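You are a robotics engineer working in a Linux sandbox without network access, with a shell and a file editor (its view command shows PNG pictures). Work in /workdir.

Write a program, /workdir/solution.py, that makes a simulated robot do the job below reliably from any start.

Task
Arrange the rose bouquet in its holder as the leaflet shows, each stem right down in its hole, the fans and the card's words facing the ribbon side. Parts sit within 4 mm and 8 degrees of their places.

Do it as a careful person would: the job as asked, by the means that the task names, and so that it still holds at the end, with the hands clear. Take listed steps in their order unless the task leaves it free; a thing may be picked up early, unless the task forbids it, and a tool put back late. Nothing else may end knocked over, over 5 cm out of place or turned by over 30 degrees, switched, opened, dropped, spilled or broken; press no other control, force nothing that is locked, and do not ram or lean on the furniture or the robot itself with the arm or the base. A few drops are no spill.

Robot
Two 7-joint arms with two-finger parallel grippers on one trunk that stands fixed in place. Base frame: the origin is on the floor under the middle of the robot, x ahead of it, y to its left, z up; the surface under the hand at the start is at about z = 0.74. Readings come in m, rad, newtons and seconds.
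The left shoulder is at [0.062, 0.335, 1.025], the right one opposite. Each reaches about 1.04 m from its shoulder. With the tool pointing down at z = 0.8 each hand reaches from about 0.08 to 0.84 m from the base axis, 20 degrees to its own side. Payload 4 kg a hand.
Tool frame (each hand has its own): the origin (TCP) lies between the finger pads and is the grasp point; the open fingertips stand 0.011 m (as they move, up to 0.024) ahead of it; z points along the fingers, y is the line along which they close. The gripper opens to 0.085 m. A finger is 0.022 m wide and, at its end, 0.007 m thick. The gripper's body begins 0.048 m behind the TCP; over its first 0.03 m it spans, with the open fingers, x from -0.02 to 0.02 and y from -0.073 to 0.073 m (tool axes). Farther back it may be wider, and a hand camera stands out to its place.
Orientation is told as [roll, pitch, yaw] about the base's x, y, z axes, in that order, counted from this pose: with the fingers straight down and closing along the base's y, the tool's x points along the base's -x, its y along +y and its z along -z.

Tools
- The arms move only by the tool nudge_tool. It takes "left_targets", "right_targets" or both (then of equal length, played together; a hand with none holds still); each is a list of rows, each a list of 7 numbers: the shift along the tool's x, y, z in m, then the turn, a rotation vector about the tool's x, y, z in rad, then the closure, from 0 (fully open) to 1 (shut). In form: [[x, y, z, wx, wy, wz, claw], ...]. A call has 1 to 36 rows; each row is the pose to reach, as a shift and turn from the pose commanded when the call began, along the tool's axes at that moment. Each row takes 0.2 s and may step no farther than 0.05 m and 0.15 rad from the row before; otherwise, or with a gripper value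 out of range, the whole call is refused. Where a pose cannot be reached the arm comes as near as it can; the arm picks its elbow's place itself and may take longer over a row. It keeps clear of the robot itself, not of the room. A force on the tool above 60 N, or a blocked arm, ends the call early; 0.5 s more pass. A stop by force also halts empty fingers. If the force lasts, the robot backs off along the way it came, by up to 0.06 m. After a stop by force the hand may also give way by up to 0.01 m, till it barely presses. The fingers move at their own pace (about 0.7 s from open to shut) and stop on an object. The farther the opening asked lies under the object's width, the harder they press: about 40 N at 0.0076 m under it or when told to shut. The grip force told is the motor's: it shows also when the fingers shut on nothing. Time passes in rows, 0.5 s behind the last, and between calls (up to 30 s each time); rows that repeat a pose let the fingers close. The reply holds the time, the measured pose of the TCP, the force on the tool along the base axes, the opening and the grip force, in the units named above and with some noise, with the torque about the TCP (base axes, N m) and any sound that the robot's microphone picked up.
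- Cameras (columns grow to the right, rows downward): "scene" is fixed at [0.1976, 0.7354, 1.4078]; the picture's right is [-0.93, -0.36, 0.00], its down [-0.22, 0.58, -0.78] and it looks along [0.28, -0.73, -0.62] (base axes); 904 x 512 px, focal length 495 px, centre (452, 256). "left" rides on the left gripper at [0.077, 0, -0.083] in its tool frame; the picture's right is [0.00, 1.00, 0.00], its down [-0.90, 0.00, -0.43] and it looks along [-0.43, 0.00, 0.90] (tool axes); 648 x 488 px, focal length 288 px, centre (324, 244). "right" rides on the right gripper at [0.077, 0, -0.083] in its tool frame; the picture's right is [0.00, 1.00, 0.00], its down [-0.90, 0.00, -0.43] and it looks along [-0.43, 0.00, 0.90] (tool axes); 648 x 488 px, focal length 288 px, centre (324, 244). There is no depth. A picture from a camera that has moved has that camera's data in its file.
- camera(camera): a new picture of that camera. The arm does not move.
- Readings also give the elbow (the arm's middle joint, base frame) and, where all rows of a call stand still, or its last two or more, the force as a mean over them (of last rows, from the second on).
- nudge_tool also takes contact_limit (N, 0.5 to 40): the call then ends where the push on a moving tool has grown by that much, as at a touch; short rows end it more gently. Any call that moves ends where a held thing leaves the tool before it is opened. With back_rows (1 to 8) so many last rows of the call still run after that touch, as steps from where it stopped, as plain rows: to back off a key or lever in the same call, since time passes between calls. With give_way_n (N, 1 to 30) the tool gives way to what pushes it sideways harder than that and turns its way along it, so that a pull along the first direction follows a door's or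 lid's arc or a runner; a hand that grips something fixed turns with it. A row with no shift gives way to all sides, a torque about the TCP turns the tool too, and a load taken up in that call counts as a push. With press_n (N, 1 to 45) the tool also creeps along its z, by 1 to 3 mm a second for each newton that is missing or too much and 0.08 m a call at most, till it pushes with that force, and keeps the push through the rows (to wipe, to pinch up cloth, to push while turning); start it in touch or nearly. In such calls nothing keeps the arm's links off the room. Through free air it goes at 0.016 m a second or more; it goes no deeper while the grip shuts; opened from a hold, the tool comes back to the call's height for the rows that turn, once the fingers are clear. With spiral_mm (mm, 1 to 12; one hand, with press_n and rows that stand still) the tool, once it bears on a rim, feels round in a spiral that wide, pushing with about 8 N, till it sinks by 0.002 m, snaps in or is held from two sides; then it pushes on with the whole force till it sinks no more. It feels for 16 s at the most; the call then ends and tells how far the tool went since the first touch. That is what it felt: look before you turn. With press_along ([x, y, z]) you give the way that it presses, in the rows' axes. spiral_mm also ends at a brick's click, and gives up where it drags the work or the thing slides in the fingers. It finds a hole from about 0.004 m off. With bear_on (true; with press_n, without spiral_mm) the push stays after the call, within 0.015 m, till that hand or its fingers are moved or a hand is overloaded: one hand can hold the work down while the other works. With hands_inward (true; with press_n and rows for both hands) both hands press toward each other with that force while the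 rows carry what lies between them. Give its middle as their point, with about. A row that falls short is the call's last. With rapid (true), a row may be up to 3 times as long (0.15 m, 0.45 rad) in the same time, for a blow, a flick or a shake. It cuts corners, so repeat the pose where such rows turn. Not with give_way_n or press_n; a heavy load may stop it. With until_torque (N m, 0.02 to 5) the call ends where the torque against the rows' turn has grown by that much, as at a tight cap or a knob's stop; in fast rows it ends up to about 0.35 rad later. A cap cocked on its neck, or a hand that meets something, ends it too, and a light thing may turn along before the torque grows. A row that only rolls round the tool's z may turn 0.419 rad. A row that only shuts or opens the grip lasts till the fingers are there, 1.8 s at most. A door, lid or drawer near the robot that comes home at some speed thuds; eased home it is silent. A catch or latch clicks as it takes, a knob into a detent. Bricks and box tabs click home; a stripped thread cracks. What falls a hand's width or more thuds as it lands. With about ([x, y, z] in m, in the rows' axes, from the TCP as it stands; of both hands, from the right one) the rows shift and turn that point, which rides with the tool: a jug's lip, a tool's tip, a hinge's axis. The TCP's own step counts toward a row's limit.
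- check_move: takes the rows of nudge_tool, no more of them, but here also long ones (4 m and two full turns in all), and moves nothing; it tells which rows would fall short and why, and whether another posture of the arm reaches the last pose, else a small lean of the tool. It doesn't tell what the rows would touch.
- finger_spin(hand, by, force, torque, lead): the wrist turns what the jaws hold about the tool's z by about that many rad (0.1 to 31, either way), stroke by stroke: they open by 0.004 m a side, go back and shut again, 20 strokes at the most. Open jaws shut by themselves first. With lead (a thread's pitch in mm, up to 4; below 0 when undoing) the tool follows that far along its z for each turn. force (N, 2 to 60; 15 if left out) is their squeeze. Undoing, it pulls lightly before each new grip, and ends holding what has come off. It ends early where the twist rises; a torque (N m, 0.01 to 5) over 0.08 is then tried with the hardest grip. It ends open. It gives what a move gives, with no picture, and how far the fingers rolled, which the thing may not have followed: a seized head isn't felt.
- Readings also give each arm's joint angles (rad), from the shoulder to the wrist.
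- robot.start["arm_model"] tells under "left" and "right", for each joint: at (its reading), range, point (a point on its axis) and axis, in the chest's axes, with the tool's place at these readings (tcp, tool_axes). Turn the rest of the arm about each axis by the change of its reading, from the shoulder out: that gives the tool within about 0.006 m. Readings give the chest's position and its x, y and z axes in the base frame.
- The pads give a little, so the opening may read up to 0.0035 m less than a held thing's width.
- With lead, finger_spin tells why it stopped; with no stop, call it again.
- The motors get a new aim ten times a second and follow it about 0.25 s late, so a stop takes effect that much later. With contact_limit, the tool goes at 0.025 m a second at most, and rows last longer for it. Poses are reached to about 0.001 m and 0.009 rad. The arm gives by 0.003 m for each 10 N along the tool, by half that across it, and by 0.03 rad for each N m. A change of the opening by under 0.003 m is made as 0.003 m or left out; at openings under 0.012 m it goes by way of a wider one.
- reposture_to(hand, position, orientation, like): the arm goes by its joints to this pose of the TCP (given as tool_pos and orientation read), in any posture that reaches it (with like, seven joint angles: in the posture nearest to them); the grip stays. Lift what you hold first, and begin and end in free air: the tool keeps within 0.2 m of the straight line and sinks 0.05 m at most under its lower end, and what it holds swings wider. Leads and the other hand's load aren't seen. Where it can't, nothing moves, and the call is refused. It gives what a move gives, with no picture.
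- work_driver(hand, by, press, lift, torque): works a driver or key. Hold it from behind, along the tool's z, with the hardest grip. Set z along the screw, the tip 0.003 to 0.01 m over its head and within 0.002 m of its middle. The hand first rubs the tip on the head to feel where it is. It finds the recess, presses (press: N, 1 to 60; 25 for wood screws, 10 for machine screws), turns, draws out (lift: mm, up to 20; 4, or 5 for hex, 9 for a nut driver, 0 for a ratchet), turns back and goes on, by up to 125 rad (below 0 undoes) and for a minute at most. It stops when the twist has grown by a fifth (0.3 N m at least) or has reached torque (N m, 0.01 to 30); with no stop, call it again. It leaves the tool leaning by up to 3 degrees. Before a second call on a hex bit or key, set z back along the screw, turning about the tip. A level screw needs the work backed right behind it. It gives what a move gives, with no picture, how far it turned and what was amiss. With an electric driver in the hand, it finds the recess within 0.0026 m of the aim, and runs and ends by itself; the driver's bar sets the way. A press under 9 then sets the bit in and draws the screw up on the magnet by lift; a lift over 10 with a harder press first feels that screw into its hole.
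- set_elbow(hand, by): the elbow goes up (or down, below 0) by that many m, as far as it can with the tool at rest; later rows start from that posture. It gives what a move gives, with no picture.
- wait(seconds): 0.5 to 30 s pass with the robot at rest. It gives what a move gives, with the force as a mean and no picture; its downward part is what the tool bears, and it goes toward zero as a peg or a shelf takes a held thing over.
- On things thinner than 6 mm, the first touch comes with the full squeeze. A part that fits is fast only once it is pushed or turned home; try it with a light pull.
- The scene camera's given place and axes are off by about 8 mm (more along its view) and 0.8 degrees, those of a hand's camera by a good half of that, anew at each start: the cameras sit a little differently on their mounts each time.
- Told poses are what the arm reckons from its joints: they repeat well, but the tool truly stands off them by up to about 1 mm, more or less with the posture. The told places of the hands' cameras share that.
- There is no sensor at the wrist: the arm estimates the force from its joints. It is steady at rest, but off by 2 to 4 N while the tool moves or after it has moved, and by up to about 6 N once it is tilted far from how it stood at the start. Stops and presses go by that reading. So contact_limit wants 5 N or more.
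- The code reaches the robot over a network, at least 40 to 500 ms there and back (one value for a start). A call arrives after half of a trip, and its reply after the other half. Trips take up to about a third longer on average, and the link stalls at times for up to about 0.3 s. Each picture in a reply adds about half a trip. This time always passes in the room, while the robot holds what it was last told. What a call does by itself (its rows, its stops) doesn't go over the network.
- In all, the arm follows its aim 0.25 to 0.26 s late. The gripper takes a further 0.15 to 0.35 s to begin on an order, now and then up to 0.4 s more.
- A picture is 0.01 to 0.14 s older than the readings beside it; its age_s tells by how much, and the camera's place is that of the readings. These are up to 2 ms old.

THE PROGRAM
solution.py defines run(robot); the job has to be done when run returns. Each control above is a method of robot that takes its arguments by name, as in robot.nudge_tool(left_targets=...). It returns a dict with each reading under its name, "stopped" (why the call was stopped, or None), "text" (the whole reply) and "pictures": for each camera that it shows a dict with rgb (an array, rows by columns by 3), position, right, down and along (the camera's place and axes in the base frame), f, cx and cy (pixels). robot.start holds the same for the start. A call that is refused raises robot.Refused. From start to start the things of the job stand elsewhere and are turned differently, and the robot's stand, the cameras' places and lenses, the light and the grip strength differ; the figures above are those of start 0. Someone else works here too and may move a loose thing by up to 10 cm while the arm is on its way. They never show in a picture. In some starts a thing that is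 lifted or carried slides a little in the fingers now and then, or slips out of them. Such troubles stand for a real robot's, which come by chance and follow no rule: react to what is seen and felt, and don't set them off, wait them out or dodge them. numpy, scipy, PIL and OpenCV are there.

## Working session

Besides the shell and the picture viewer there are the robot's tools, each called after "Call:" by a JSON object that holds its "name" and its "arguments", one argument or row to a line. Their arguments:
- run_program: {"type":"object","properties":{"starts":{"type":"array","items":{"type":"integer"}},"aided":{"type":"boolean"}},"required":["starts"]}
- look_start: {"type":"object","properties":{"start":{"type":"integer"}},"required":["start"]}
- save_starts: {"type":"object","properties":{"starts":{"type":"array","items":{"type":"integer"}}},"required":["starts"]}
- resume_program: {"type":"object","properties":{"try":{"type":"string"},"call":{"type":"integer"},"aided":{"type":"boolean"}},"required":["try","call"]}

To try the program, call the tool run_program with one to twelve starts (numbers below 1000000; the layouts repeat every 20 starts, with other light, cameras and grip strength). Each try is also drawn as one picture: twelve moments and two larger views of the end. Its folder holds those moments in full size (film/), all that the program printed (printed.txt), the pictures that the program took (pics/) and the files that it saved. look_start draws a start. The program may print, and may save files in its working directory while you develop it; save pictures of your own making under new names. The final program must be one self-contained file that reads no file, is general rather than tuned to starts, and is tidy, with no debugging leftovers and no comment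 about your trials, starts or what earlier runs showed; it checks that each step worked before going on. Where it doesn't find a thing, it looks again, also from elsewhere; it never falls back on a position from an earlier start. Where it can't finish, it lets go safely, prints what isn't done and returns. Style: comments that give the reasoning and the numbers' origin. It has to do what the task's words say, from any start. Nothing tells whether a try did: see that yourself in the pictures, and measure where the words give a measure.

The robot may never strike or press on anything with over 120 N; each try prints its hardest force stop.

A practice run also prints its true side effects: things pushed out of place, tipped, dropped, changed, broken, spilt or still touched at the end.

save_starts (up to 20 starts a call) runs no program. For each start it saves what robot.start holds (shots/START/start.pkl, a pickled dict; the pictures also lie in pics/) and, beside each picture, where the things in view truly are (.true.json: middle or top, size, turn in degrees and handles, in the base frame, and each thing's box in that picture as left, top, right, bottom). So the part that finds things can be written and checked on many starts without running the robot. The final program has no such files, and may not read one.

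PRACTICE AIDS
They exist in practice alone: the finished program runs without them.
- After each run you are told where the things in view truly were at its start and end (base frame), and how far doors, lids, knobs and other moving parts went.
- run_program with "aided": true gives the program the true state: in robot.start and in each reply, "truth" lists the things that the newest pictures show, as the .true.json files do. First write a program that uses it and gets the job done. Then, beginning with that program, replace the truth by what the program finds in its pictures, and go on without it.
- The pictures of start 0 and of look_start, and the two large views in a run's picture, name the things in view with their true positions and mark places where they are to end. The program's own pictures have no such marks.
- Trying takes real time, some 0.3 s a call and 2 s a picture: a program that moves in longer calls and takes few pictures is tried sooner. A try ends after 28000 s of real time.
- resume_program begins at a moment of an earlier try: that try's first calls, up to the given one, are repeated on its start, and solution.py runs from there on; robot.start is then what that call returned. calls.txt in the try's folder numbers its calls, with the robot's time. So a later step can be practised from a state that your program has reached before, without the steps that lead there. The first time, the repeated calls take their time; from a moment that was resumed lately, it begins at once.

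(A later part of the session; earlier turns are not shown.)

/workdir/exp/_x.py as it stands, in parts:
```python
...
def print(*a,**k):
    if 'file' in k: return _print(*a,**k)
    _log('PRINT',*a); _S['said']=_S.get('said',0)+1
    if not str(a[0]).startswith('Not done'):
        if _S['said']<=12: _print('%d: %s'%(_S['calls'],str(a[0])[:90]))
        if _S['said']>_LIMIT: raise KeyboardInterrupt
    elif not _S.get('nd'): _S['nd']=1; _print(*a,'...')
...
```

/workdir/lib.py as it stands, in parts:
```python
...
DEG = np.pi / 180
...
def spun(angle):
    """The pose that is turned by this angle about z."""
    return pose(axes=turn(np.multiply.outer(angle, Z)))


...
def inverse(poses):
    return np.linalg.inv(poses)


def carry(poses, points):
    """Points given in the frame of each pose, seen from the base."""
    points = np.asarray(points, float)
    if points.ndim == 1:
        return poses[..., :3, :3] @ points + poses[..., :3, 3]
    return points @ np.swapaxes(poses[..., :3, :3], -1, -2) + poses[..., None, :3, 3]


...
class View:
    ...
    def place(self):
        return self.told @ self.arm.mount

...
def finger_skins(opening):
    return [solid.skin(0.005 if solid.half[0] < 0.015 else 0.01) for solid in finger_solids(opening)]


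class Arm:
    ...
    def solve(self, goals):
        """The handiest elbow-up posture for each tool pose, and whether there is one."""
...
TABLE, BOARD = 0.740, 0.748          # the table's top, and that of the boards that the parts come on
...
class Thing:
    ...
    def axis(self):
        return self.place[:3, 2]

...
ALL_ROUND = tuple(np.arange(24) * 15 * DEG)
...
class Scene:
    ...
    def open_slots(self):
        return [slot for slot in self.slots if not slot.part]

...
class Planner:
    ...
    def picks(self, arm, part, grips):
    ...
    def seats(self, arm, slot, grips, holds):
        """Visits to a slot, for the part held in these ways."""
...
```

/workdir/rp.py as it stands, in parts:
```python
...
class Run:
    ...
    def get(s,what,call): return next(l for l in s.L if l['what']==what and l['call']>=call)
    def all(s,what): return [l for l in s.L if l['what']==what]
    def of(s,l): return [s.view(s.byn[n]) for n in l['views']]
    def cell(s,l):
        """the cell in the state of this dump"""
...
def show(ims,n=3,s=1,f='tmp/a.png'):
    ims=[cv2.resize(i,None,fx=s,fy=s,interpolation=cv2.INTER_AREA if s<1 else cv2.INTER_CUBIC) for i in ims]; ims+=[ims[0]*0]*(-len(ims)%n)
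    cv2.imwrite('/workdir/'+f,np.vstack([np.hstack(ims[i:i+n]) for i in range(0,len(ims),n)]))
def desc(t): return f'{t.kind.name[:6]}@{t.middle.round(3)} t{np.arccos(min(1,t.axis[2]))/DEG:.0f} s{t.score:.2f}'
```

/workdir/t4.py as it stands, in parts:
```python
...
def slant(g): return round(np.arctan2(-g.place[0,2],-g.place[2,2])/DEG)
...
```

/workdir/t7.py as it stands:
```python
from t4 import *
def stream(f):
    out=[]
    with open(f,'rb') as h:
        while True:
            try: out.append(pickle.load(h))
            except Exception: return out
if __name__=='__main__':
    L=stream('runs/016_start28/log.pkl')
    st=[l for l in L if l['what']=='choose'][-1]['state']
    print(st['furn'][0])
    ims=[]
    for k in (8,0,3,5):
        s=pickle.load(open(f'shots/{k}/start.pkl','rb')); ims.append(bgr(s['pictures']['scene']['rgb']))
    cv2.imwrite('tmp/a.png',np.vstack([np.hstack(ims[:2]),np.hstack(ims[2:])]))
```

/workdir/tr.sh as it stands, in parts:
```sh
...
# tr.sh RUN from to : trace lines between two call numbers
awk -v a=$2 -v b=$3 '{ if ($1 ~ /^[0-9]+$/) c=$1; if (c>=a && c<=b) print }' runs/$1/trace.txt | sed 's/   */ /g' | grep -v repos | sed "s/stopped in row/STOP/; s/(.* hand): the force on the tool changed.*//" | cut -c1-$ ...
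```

Call:
{"name": "run_program", "arguments": {
  "starts": [51,54,71,53,64,62],
  "aided": true
}}

```text
start 51: the program ran to its end; ended at 872 s after 504 calls; force stops 0; side effects: none; picture: runs/020_start51/film.png
truly, at the start (base frame, m): bouquet holder middle [0.374, 0.09, 0.775], turned -5.0 degrees; low foam strip middle [0.271, 0.437, 0.77], turned -92.0 degrees; medium foam strip middle [0.367, 0.443, 0.78], turned -101.0 degrees; tall foam strip middle [0.439, 0.429, 0.79], turned -101.0 degrees; short rose middle [0.298, -0.101, 0.802], turned -90.0 degrees; short rose middle [0.3, -0.18, 0.802], turned -90.0 degrees; short rose middle [0.3, -0.258, 0.802], turned -90.0 degrees; short rose middle [0.375, -0.101, 0.802], turned -90.0 degrees; short rose middle [0.377, -0.18, 0.802], turned -90.0 degrees; short rose middle [0.377, -0.258, 0.802], turned -90.0 degrees; short rose middle [0.452, -0.08, 0.774], turned -10.0 degrees; short rose middle [0.662, -0.116, 0.756], turned -96.0 degrees; short rose middle [0.649, -0.145, 0.759], turned -73.0 degrees; eucalyptus sprig middle [0.525, -0.067, 0.763], turned 94.0 degrees; eucalyptus sprig middle [0.503, -0.405, 0.755], turned -15.0 degrees; card pick middle [0.526, -0.259, 0.828], turned -90.0 degrees
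truly, at the end (base frame, m): bouquet holder middle [0.374, 0.09, 0.775], turned -5.0 degrees; low foam strip middle [0.271, 0.437, 0.77], turned -92.0 degrees; medium foam strip middle [0.367, 0.443, 0.78], turned -101.0 degrees; tall foam strip middle [0.439, 0.429, 0.79], turned -101.0 degrees; short rose middle [0.298, -0.101, 0.802], turned -90.0 degrees; short rose middle [0.3, -0.18, 0.802], turned -90.0 degrees; short rose middle [0.3, -0.258, 0.802], turned -90.0 degrees; short rose middle [0.375, -0.101, 0.802], turned -90.0 degrees; short rose middle [0.377, -0.18, 0.802], turned -90.0 degrees; short rose middle [0.377, -0.258, 0.802], turned -90.0 degrees; short rose middle [0.452, -0.08, 0.774], turned -10.0 degrees; short rose middle [0.662, -0.116, 0.756], turned -96.0 degrees; short rose middle [0.649, -0.145, 0.759], turned -73.0 degrees; eucalyptus sprig middle [0.525, -0.067, 0.763], turned 94.0 degrees; eucalyptus sprig middle [0.619, -0.592, 0.755], turned -179.0 degrees; card pick middle [0.526, -0.259, 0.828], turned -90.0 degrees
real 390 cpu 52 pics 94

start 54: the program ran to its end; ended at 949 s after 531 calls; force stops 0; side effects: none; picture: runs/020_start54/film.png
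truly, at the start (base frame, m): bouquet holder middle [0.481, 0.008, 0.775], turned -89.0 degrees; low foam strip middle [0.326, 0.237, 0.77], turned 83.0 degrees; medium foam strip middle [0.413, 0.315, 0.78], turned -90.0 degrees; tall foam strip middle [0.487, 0.316, 0.79], turned -90.0 degrees; short rose middle [0.356, -0.181, 0.766], turned 108.0 degrees; short rose middle [0.35, -0.28, 0.802], turned -90.0 degrees; short rose middle [0.35, -0.358, 0.802], turned -90.0 degrees; short rose middle [0.461, -0.142, 0.756], turned -58.0 degrees; short rose middle [0.427, -0.28, 0.802], turned -90.0 degrees; short rose middle [0.453, -0.413, 0.756], turned -82.0 degrees; short rose middle [0.504, -0.2, 0.802], turned -90.0 degrees; short rose middle [0.503, -0.278, 0.802], turned -90.0 degrees; short rose middle [0.522, -0.399, 0.768], turned 149.0 degrees; eucalyptus sprig middle [0.659, -0.213, 0.755], turned 29.0 degrees; eucalyptus sprig middle [0.682, -0.377, 0.755], turned 165.0 degrees; card pick middle [0.576, -0.36, 0.828], turned -90.0 degrees
truly, at the end (base frame, m): bouquet holder middle [0.481, 0.008, 0.775], turned -89.0 degrees; low foam strip middle [0.326, 0.237, 0.77], turned 83.0 degrees; medium foam strip middle [0.413, 0.315, 0.78], turned -90.0 degrees; tall foam strip middle [0.487, 0.316, 0.79], turned -90.0 degrees; short rose middle [0.356, -0.181, 0.766], turned 108.0 degrees; short rose middle [0.35, -0.28, 0.802], turned -90.0 degrees; short rose middle [0.35, -0.358, 0.802], turned -90.0 degrees; short rose middle [0.461, -0.142, 0.756], turned -58.0 degrees; short rose middle [0.427, -0.28, 0.802], turned -90.0 degrees; short rose middle [0.453, -0.413, 0.756], turned -82.0 degrees; short rose middle [0.504, -0.2, 0.802], turned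 -90.0 degrees; short rose middle [0.503, -0.278, 0.802], turned -90.0 degrees; short rose middle [0.522, -0.399, 0.768], turned 149.0 degrees; eucalyptus sprig middle [0.659, -0.213, 0.755], turned 29.0 degrees; eucalyptus sprig middle [0.386, -0.548, 0.755], turned 74.0 degrees; card pick middle [0.576, -0.36, 0.828], turned -90.0 degrees
real 435 cpu 61 pics 100

start 71: the program ran to its end; ended at 464 s after 334 calls; force stops 0; side effects: none; picture: runs/020_start71/film.png
truly, at the start (base frame, m): bouquet holder middle [0.374, 0.09, 0.775], turned -5.0 degrees; low foam strip middle [0.271, 0.437, 0.77], turned -92.0 degrees; medium foam strip middle [0.367, 0.443, 0.78], turned -101.0 degrees; tall foam strip middle [0.439, 0.429, 0.79], turned -101.0 degrees; short rose middle [0.298, -0.101, 0.802], turned -90.0 degrees; short rose middle [0.3, -0.18, 0.802], turned -90.0 degrees; short rose middle [0.3, -0.258, 0.802], turned -90.0 degrees; short rose middle [0.375, -0.101, 0.802], turned -90.0 degrees; short rose middle [0.377, -0.18, 0.802], turned -90.0 degrees; short rose middle [0.377, -0.258, 0.802], turned -90.0 degrees; short rose middle [0.452, -0.08, 0.774], turned -10.0 degrees; short rose middle [0.662, -0.116, 0.756], turned -96.0 degrees; short rose middle [0.649, -0.145, 0.759], turned -73.0 degrees; eucalyptus sprig middle [0.525, -0.067, 0.763], turned 94.0 degrees; eucalyptus sprig middle [0.503, -0.405, 0.755], turned -15.0 degrees; card pick middle [0.526, -0.259, 0.828], turned -90.0 degrees
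truly, at the end (base frame, m): bouquet holder middle [0.374, 0.09, 0.775], turned -5.0 degrees; low foam strip middle [0.271, 0.437, 0.77], turned -92.0 degrees; medium foam strip middle [0.367, 0.443, 0.78], turned -101.0 degrees; tall foam strip middle [0.439, 0.429, 0.79], turned -101.0 degrees; short rose middle [0.292, -0.089, 0.802], turned -86.0 degrees; short rose middle [0.297, -0.172, 0.802], turned -87.0 degrees; short rose middle [0.301, -0.249, 0.802], turned -87.0 degrees; short rose middle [0.368, -0.085, 0.802], turned -86.0 degrees; short rose middle [0.374, -0.167, 0.802], turned -87.0 degrees; short rose middle [0.378, -0.245, 0.802], turned -87.0 degrees; short rose middle [0.418, -0.06, 0.766], turned 58.0 degrees; short rose middle [0.662, -0.116, 0.756], turned -96.0 degrees; short rose middle [0.649, -0.145, 0.759], turned -73.0 degrees; eucalyptus sprig middle [0.515, -0.039, 0.763], turned 104.0 degrees; eucalyptus sprig middle [0.485, -0.503, 0.755], turned 80.0 degrees; card pick middle [0.524, -0.229, 0.828], turned -172.0 degrees
real 266 cpu 54 pics 85

start 53: the program ran to its end; ended at 565 s after 374 calls; force stops 0; side effects: none; picture: runs/020_start53/film.png
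truly, at the start (base frame, m): bouquet holder middle [0.428, 0.035, 0.775], turned -161.0 degrees; low foam strip middle [0.347, 0.346, 0.77], turned -100.0 degrees; medium foam strip middle [0.42, 0.333, 0.78], turned -100.0 degrees; tall foam strip middle [0.493, 0.32, 0.79], turned -100.0 degrees; short rose middle [0.317, -0.209, 0.755], turned -36.0 degrees; short rose middle [0.358, -0.318, 0.802], turned -92.0 degrees; short rose middle [0.367, -0.436, 0.76], turned -32.0 degrees; short rose middle [0.388, -0.229, 0.764], turned 9.0 degrees; short rose middle [0.435, -0.32, 0.802], turned -92.0 degrees; short rose middle [0.433, -0.398, 0.802], turned -92.0 degrees; short rose middle [0.514, -0.243, 0.802], turned -92.0 degrees; short rose middle [0.511, -0.321, 0.802], turned -92.0 degrees; short rose middle [0.508, -0.399, 0.802], turned -92.0 degrees; eucalyptus sprig middle [0.568, -0.187, 0.756], turned -10.0 degrees; eucalyptus sprig middle [0.59, -0.322, 0.827], turned -92.0 degrees; card pick middle [0.582, -0.404, 0.828], turned -92.0 degrees
truly, at the end (base frame, m): bouquet holder middle [0.428, 0.035, 0.775], turned -161.0 degrees; low foam strip middle [0.449, 0.543, 0.766], turned -134.0 degrees; medium foam strip middle [0.486, 0.76, 0.762], turned -56.0 degrees; tall foam strip middle [0.389, 0.044, 0.812], turned 60.0 degrees; short rose middle [0.317, -0.209, 0.755], turned -36.0 degrees; short rose middle [0.358, -0.318, 0.802], turned -92.0 degrees; short rose middle [0.367, -0.436, 0.76], turned -32.0 degrees; short rose middle [0.388, -0.229, 0.764], turned 9.0 degrees; short rose middle [0.435, -0.32, 0.802], turned -92.0 degrees; short rose middle [0.433, -0.398, 0.802], turned -92.0 degrees; short rose middle [0.514, -0.243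, 0.802], turned -92.0 degrees; short rose middle [0.511, -0.321, 0.802], turned -92.0 degrees; short rose middle [0.508, -0.399, 0.802], turned -92.0 degrees; eucalyptus sprig middle [0.568, -0.187, 0.756], turned -10.0 degrees; eucalyptus sprig middle [0.59, -0.322, 0.827], turned -92.0 degrees; card pick middle [0.407, -0.539, 0.743], turned 73.0 degrees
real 287 cpu 50 pics 88

start 64: the program ran to its end; ended at 455 s after 339 calls; force stops 0; side effects: bouquet medium on the floor; bouquet fan1 on the floor; picture: runs/020_start64/film.png
truly, at the start (base frame, m): bouquet holder middle [0.388, -0.081, 0.775], turned -163.0 degrees; low foam strip middle [0.307, 0.232, 0.77], turned -95.0 degrees; medium foam strip middle [0.381, 0.226, 0.78], turned -95.0 degrees; tall foam strip middle [0.455, 0.219, 0.79], turned -95.0 degrees; short rose middle [0.254, -0.284, 0.755], turned -20.0 degrees; short rose middle [0.3, -0.38, 0.802], turned -90.0 degrees; short rose middle [0.282, -0.508, 0.755], turned 126.0 degrees; short rose middle [0.378, -0.267, 0.768], turned 123.0 degrees; short rose middle [0.377, -0.38, 0.802], turned -90.0 degrees; short rose middle [0.377, -0.458, 0.802], turned -90.0 degrees; short rose middle [0.49, -0.324, 0.763], turned 170.0 degrees; short rose middle [0.453, -0.378, 0.802], turned -90.0 degrees; short rose middle [0.472, -0.513, 0.755], turned 81.0 degrees; eucalyptus sprig middle [0.586, -0.5, 0.755], turned -22.0 degrees; eucalyptus sprig middle [0.532, -0.378, 0.827], turned -90.0 degrees; card pick middle [0.526, -0.46, 0.828], turned -90.0 degrees
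truly, at the end (base frame, m): bouquet holder middle [0.388, -0.081, 0.775], turned -163.0 degrees; low foam strip middle [0.33, 0.253, 0.77], turned -95.0 degrees; medium foam strip middle [0.376, 0.754, 0.032], turned -55.0 degrees; tall foam strip middle [0.455, 0.219, 0.79], turned -95.0 degrees; short rose middle [0.254, -0.284, 0.755], turned -20.0 degrees; short rose middle [0.3, -0.38, 0.802], turned -90.0 degrees; short rose middle [0.282, -0.508, 0.755], turned 126.0 degrees; short rose middle [0.378, -0.267, 0.768], turned 123.0 degrees; short rose middle [0.377, -0.38, 0.802], turned -90.0 degrees; short rose middle [0.377, -0.458, 0.802], turned -90.0 degrees; short rose middle [0.49, -0.324, 0.763], turned 170.0 degrees; short rose middle [0.453, -0.378, 0.802], turned -90.0 degrees; short rose middle [0.472, -0.513, 0.755], turned 81.0 degrees; eucalyptus sprig middle [0.586, -0.5, 0.755], turned -22.0 degrees; eucalyptus sprig middle [0.532, -0.378, 0.827], turned -90.0 degrees; card pick middle [0.456, -0.598, 0.743], turned -130.0 degrees
real 256 cpu 48 pics 80

start 62: the program ran to its end; ended at 533 s after 371 calls; force stops 0; side effects: bouquet medium on the floor; bouquet fan0 on the floor; bouquet fan0 is still touched; picture: runs/020_start62/film.png
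truly, at the start (base frame, m): bouquet holder middle [0.459, -0.029, 0.775], turned 116.0 degrees; low foam strip middle [0.351, 0.248, 0.77], turned -87.0 degrees; medium foam strip middle [0.425, 0.252, 0.78], turned -87.0 degrees; tall foam strip middle [0.499, 0.256, 0.79], turned -87.0 degrees; short rose middle [0.318, -0.224, 0.768], turned -177.0 degrees; short rose middle [0.35, -0.33, 0.802], turned -90.0 degrees; short rose middle [0.35, -0.408, 0.802], turned -90.0 degrees; short rose middle [0.425, -0.206, 0.756], turned -132.0 degrees; short rose middle [0.423, -0.33, 0.802], turned -90.0 degrees; short rose middle [0.423, -0.408, 0.802], turned -90.0 degrees; short rose middle [0.492, -0.163, 0.756], turned -83.0 degrees; short rose middle [0.503, -0.331, 0.802], turned -90.0 degrees; short rose middle [0.531, -0.507, 0.755], turned -82.0 degrees; eucalyptus sprig middle [0.625, -0.208, 0.755], turned -173.0 degrees; eucalyptus sprig middle [0.596, -0.289, 0.779], turned -58.0 degrees; card pick middle [0.576, -0.409, 0.828], turned -90.0 degrees
truly, at the end (base frame, m): bouquet holder middle [0.459, -0.029, 0.775], turned 116.0 degrees; low foam strip middle [0.408, 0.553, 0.762], turned 111.0 degrees; tall foam strip middle [0.5, 0.023, 0.802], turned -59.0 degrees; short rose middle [0.318, -0.224, 0.768], turned -177.0 degrees; short rose middle [0.35, -0.33, 0.802], turned -90.0 degrees; short rose middle [0.35, -0.408, 0.802], turned -90.0 degrees; short rose middle [0.425, -0.206, 0.756], turned -132.0 degrees; short rose middle [0.423, -0.33, 0.802], turned -90.0 degrees; short rose middle [0.423, -0.408, 0.802], turned -90.0 degrees; short rose middle [0.492, -0.163, 0.756], turned -83.0 degrees; short rose middle [0.503, -0.331, 0.802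], turned -90.0 degrees; short rose middle [0.53, -0.509, 0.754], turned -86.0 degrees; eucalyptus sprig middle [0.625, -0.208, 0.755], turned -173.0 degrees; eucalyptus sprig middle [0.596, -0.289, 0.779], turned -58.0 degrees; card pick middle [0.484, -0.515, 0.748], turned 147.0 degrees; pleated fan middle [0.739, 0.604, 0.744], turned 112.0 degrees
real 303 cpu 51 pics 88
```

```bash
cd /workdir && for s in 51 54 71; do grep -h 'TRIAL' runs/020_start$s/trace.txt | sed 's/   */ /g' | cut -c1-130; echo; done; for s in 53 64 62; do grep -h 'DROP\|SETB\|> pick' runs/020_start$s/trace.txt | sed 's/   */ /g' | cut -c1-150; echo; done; cat > a2.py <<'E'
from rp import *
ims=[]
for n in ('020_start53','020_start64','020_start62'):
    r=Run(n); D=r.all('drop'); print(n,[(d['kind'],d['call']) for d in D],r.get('drop',0)['state']['furn'][0][1][:3,3])
    ims+=[bgr(r.of(d)[0].rgb)[:340] for d in D]+[np.zeros((340,648,3),np.uint8)]*(6-len(D))
show(ims,3,0.62)
E
python3 a2.py
```

```text
 128 211.4 TRIAL 0.07 90 0.002 short 0.0 w 17.6 17.6 17.6 Fz 1.3 [(92, [0.528, -0.514, 0.809])]
 158 263.8 TRIAL 0.08 90 0.002 short 0.0 w 30.0 30.0 30.0 Fz 1.1 [(93, [0.514, -0.512, 0.805])]
 188 316.4 TRIAL 0.09 90 0.002 short 0.0 w 29.2 29.2 28.8 Fz -0.2 [(92, [0.513, -0.513, 0.807])]
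 218 368.8 TRIAL 0.1 90 0.002 short 0.0 w 20.8 20.8 20.8 Fz 2.8 [(92, [0.512, -0.51, 0.807])]
 248 421.4 TRIAL 0.11 90 0.002 short 0.0 w 16.0 16.0 15.6 Fz 0.7 [(93, [0.503, -0.508, 0.81])]
 278 474.4 TRIAL 0.12 90 0.002 short 0.0 w 26.4 26.4 26.4 Fz 3.2 [(92, [0.523, -0.511, 0.805])]
 308 526.5 TRIAL 0.13 90 0.002 short 0.0 w 25.6 25.6 25.6 Fz 3.9 [(92, [0.525, -0.511, 0.805])]
 338 579.0 TRIAL 0.14 90 0.002 short 0.0 w 15.6 15.6 14.8 Fz 0.5 [(91, [0.523, -0.509, 0.808])]
 368 633.2 TRIAL 0.15 90 0.002 short 0.0 w 23.6 23.6 23.6 Fz 2.1 [(93, [0.591, -0.591, 0.807])]
 391 674.2 TRIAL 0.16 90 0.002 short 0.0 w 12.8 12.8 12.8 Fz 3.4 [(93, [0.603, -0.594, 0.809])]
 414 715.4 TRIAL 0.045 90 0.001 short 0.0 w 4.4 4.4 4.4 Fz 1.7 [(92, [0.619, -0.595, 0.805])]
 435 746.1 TRIAL 0.03 90 0.0005 short 62.2 w 0.0 0.0 0.0 Fz 1.4 [(92, [0.619, -0.595, 0.755])]
 458 788.2 TRIAL 0.05 65 0.0005 short 0.0 w 4.8 4.8 4.8 Fz 2.8 [(91, [0.618, -0.592, 0.805])]
 481 831.5 TRIAL 0.03 60 0.0005 short 0.0 w 4.8 4.8 4.8 Fz 2.4 [(93, [0.619, -0.59, 0.805])]
 504 872.3 TRIAL 0.04 90 0.0015 short 0.0 w 4.4 4.4 4.4 Fz 1.6 [(92, [0.618, -0.592, 0.805])]

 124 195.6 TRIAL 0.11 60 0.0015 short 0.0 w 25.6 25.6 25.6 Fz -0.3 [(92, [0.46, -0.615, 0.806])]
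 153 255.0 TRIAL 0.12 60 0.0015 short 0.0 w 25.6 25.6 25.6 Fz -0.5 [(92, [0.458, -0.615, 0.804])]
 182 314.4 TRIAL 0.128 60 0.0015 short 0.0 w 23.9 23.9 23.9 Fz -0.6 [(92, [0.458, -0.614, 0.806])]
 211 373.8 TRIAL 0.136 60 0.0015 short 0.0 w 23.2 23.2 23.2 Fz 0.4 [(93, [0.459, -0.614, 0.805])]
 242 434.4 TRIAL 0.144 60 0.0015 short 0.0 w 23.2 23.2 23.2 Fz -1.1 [(93, [0.458, -0.613, 0.806])]
 272 495.2 TRIAL 0.152 60 0.0015 short 0.0 w 13.1 13.1 13.1 Fz -0.4 [(93, [0.463, -0.618, 0.814])]
 299 539.6 TRIAL 0.11 60 0.004 short 0.0 w 25.9 25.9 25.9 Fz -1.7 [(92, [0.443, -0.614, 0.806])]
 327 585.0 TRIAL 0.12 60 0.004 short 0.0 w 23.9 23.9 23.9 Fz 0.1 [(93, [0.437, -0.61, 0.805])]
 355 631.7 TRIAL 0.128 60 0.004 short 0.0 w 23.6 23.6 23.6 Fz -0.3 [(92, [0.437, -0.611, 0.805])]
 385 685.0 TRIAL 0.136 60 0.004 short 0.0 w 20.0 16.7 16.7 Fz 4.0 [(105, [0.432, -0.609, 0.817])]
 415 737.6 TRIAL 0.144 60 0.004 short 0.0 w 16.0 14.4 14.4 Fz 5.0 [(107, [0.428, -0.596, 0.818])]
 447 795.6 TRIAL 0.152 60 0.004 short 0.0 w 3.6 3.2 3.2 Fz 0.3 [(90, [0.39, -0.544, 0.807])]
 475 847.2 TRIAL 0.136 70 0.0015 short 0.0 w 22.0 22.0 22.0 Fz 1.1 [(93, [0.388, -0.552, 0.806])]
 503 898.1 TRIAL 0.144 70 0.0015 short 0.0 w 23.6 23.6 23.6 Fz -1.0 [(93, [0.386, -0.556, 0.805])]
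 531 949.1 TRIAL 0.125 70 0.0015 short 0.0 w 20.3 20.3 20.3 Fz 1.1 [(94, [0.385, -0.556, 0.806])]

 127 188.7 TRIAL 0.12 45 0.0015 short 0.0 w 25.2 25.2 25.2 Fz 3.9 [(93, [0.528, -0.51, 0.807])]
 154 229.4 TRIAL 0.128 45 0.0015 short 0.0 w 18.1 14.1 14.1 Fz 13.0 [(95, [0.523, -0.515, 0.799])]
 181 270.1 TRIAL 0.136 45 0.0015 short 0.0 w 13.7 13.2 0.0 Fz 8.1 [(92, [0.485, -0.503, 0.755])]
 192 282.1 TRIAL 0.144 45 0.0015 unreachable
 204 296.0 TRIAL 0.152 45 0.0015 unreachable
 218 315.5 TRIAL 0.12 52 0.0015 unreachable
 230 329.1 TRIAL 0.128 52 0.0015 unreachable
 244 349.2 TRIAL 0.136 52 0.0015 unreachable
 256 363.0 TRIAL 0.144 52 0.0015 unreachable
 270 383.0 TRIAL 0.152 52 0.0015 unreachable
 282 396.6 TRIAL 0.12 35 0.0015 unreachable
 296 416.6 TRIAL 0.128 35 0.0015 unreachable
 308 430.2 TRIAL 0.136 35 0.0015 unreachable
 322 450.0 TRIAL 0.144 35 0.0015 unreachable
 334 463.6 TRIAL 0.152 35 0.0015 unreachable

 78 111.1 > pick fan [0.5635 0.3652 0.9374]
 117 175.5 > pick card [ 0.5783 -0.4084 0.9082]
 157 236.4 > pick low strip [0.3468 0.3459 0.7992]
 196 301.6 > pick medium strip [0.4195 0.3329 0.8194]
 238 372.9 > pick fan [0.5751 0.2496 0.9373]
 279 435.2 > pick tall strip [0.4925 0.3197 0.839 ]

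 78 99.2 > pick fan [0.5454 0.1565 0.9375]
 122 166.3 > pick card [ 0.5237 -0.4638 0.9082]
 160 217.1 > pick low strip [0.3075 0.2319 0.7982]
 170 235.3 ! SETBACK pick the fingers met something on their way to the low strip
 170 235.3 DROP FAILED low strip Setback('the fingers met something on their way to the low strip')
 181 248.2 > pick medium strip [0.3813 0.2252 0.8189]
 222 314.1 > pick fan [0.5211 0.2707 0.9374]
 266 378.2 > pick tall strip [0.4549 0.218 0.8387]
 275 392.5 ! SETBACK pick the fingers met something on their way to the tall strip
 275 392.5 DROP FAILED tall strip Setback('the fingers met something on their way to the tall strip')

 78 104.9 > pick fan [0.5979 0.203 0.9374]
 120 168.5 > pick card [ 0.5731 -0.4107 0.9082]
 158 225.1 > pick low strip [0.3524 0.2473 0.7984]
 199 292.4 > pick medium strip [0.4263 0.2513 0.818 ]
 241 362.5 > pick fan [0.5546 0.3131 0.9374]
 279 419.4 > pick tall strip [0.5006 0.2555 0.8389]

020_start53 [('fan', 105), ('card', 146), ('low strip', 185), ('medium strip', 225), ('fan', 265), ('tall strip', 312)] [ 0.2577 -0.7704  0.74  ]
020_start64 [('fan', 110), ('card', 149), ('medium strip', 210), ('fan', 254)] [ 0.212 -0.871  0.74 ]
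020_start62 [('fan', 108), ('card', 147), ('low strip', 187), ('medium strip', 230), ('fan', 268), ('tall strip', 309)] [ 0.2597 -0.8212  0.74  ]
```

View /workdir/tmp/a.png

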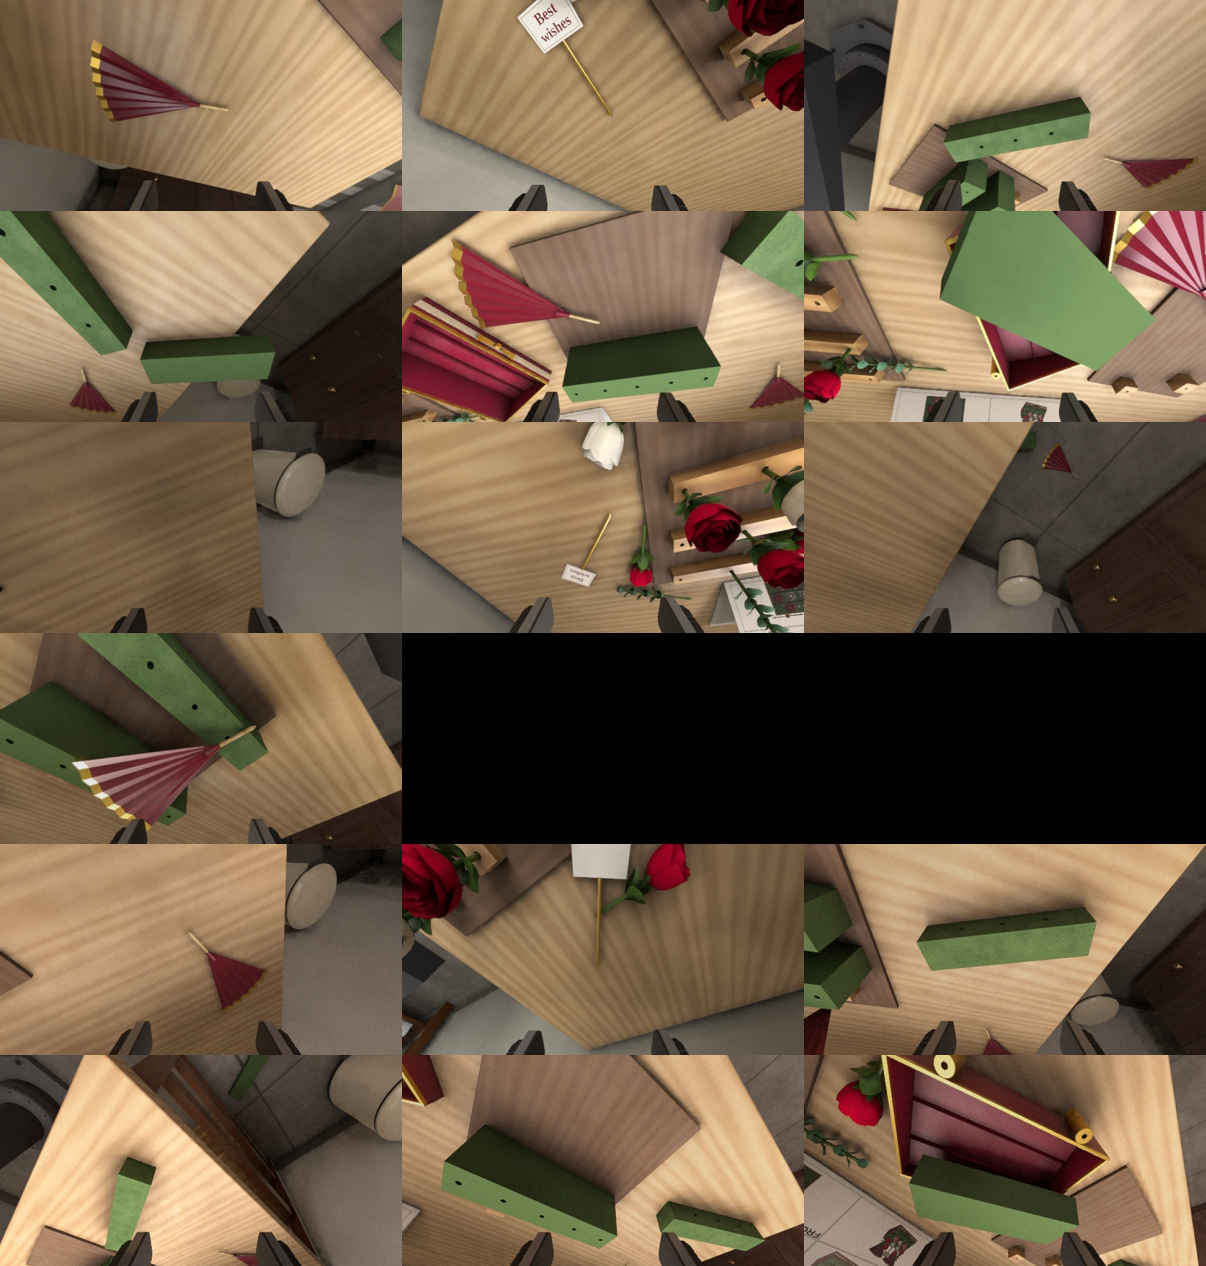

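```bash
cd /workdir
cat > a2.py <<'E'
from rp import *
for n,cs in (('019_start34',(899,931,1068)),('019_start31',(879,1007))):
  r=Run(n)
  for c in cs:
    l=r.get('choose',c); cell=r.cell(l); sc=cell.scene; pl=Planner(cell)
    part=[sc.loose[i] for i in l['parts'] if sc.loose[i].laid][0]; slots=[s for s in sc.open_slots() if s.kind is part.kind]; a=cell.right
    gs=[g for g in part.kind.grips if g.final]; P=pl.picks(a,part,gs); to=a.shoulder-part.middle
    print(c,desc(part),'aside',round((np.arctan2(part.axis[1],part.axis[0])-np.arctan2(to[1],to[0]))/DEG),'wall',sc.table.place[1,3].round(2),[(slant(g),round(float(v.cost),1)) for g,v in P.items()])
    for s in slots: S=pl.seats(a,s,gs,[inverse(g.place) for g in gs]); print('   seat',sorted({(abs(slant(g)),round(float(v.cost),1)) for g,v in S.items()}))
    for g in gs:
        if slant(g)>=50:
            tools=part.place@spun(np.array(ALL_ROUND))@g.place; t=tools[np.argmin(tools[:,2,2])]
            print('   ',slant(g),'corner',round(1e3*(min(carry(t,s)[:,2].min() for s in finger_skins(g.opening))-TABLE),1),a.solve(np.array([t,t@spun(np.pi)]))[1],end='')
    print()
E
python3 a2.py
```

```text
899 eucaly@[ 0.509 -0.576  0.753] t92 s0.91 aside -285 wall -0.77 []
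   seat [(15, 0.0), (15, 0.1), (30, 0.0), (30, 0.1), (40, 0.1), (50, 0.1), (60, 0.1), (60, 0.2)]
   seat [(0, 0.0), (15, 0.0), (30, 0.1), (40, 0.1), (50, 0.1), (60, 0.1)]
    50 corner -5.7 [ True  True]    50 corner -1.3 [ True  True]    50 corner 1.7 [ True  True]    60 corner -5.2 [ True  True]    60 corner -0.2 [ True  True]    60 corner 3.2 [ True  True]
931 eucaly@[ 0.492 -0.544  0.752] t93 s0.90 aside -73 wall -0.77 []
   seat [(15, 0.0), (15, 0.1), (30, 0.0), (30, 0.1), (40, 0.1), (50, 0.1), (60, 0.1), (60, 0.2)]
   seat [(0, 0.0), (15, 0.0), (30, 0.1), (40, 0.1), (50, 0.1), (60, 0.1)]
    50 corner -7.9 [ True  True]    50 corner -3.6 [ True  True]    50 corner -0.7 [ True  True]    60 corner -7.5 [ True  True]    60 corner -2.5 [ True  True]    60 corner 0.8 [ True  True]
1068 eucaly@[ 0.493 -0.568  0.753] t92 s0.90 aside -280 wall -0.77 []
   seat [(15, 0.0), (15, 0.1), (30, 0.0), (30, 0.1), (40, 0.1), (50, 0.1), (60, 0.1), (60, 0.2)]
    50 corner -4.7 [ True  True]    50 corner -0.2 [ True  True]    50 corner 2.7 [ True  True]    60 corner -4.2 [ True  True]    60 corner 0.9 [ True  True]    60 corner 4.2 [ True  True]
879 eucaly@[ 0.654 -0.379  0.754] t92 s0.90 aside -275 wall -0.67 []
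   seat [(0, 0.0), (15, 0.0), (30, 0.1), (40, 0.1), (50, 0.1), (60, 0.1)]
   seat [(0, 0.0), (15, 0.0), (15, 0.1), (30, 0.0), (30, 0.1), (40, 0.1), (50, 0.1), (60, 0.1)]
    50 corner -3.5 [ True  True]    50 corner 0.9 [ True  True]    50 corner 3.9 [ True  True]    60 corner -3.0 [ True  True]    60 corner 2.0 [ True  True]    60 corner 5.4 [ True  True]
1007 eucaly@[ 0.533 -0.473  0.753] t93 s0.44 aside -200 wall -0.67 []
   seat [(0, 0.0), (15, 0.0), (30, 0.1), (40, 0.1), (50, 0.1), (60, 0.1)]
    50 corner -6.4 [False False]    50 corner -2.0 [False False]    50 corner 0.9 [False False]    60 corner -5.9 [ True False]    60 corner -0.9 [ True False]    60 corner 2.4 [ True False]
```

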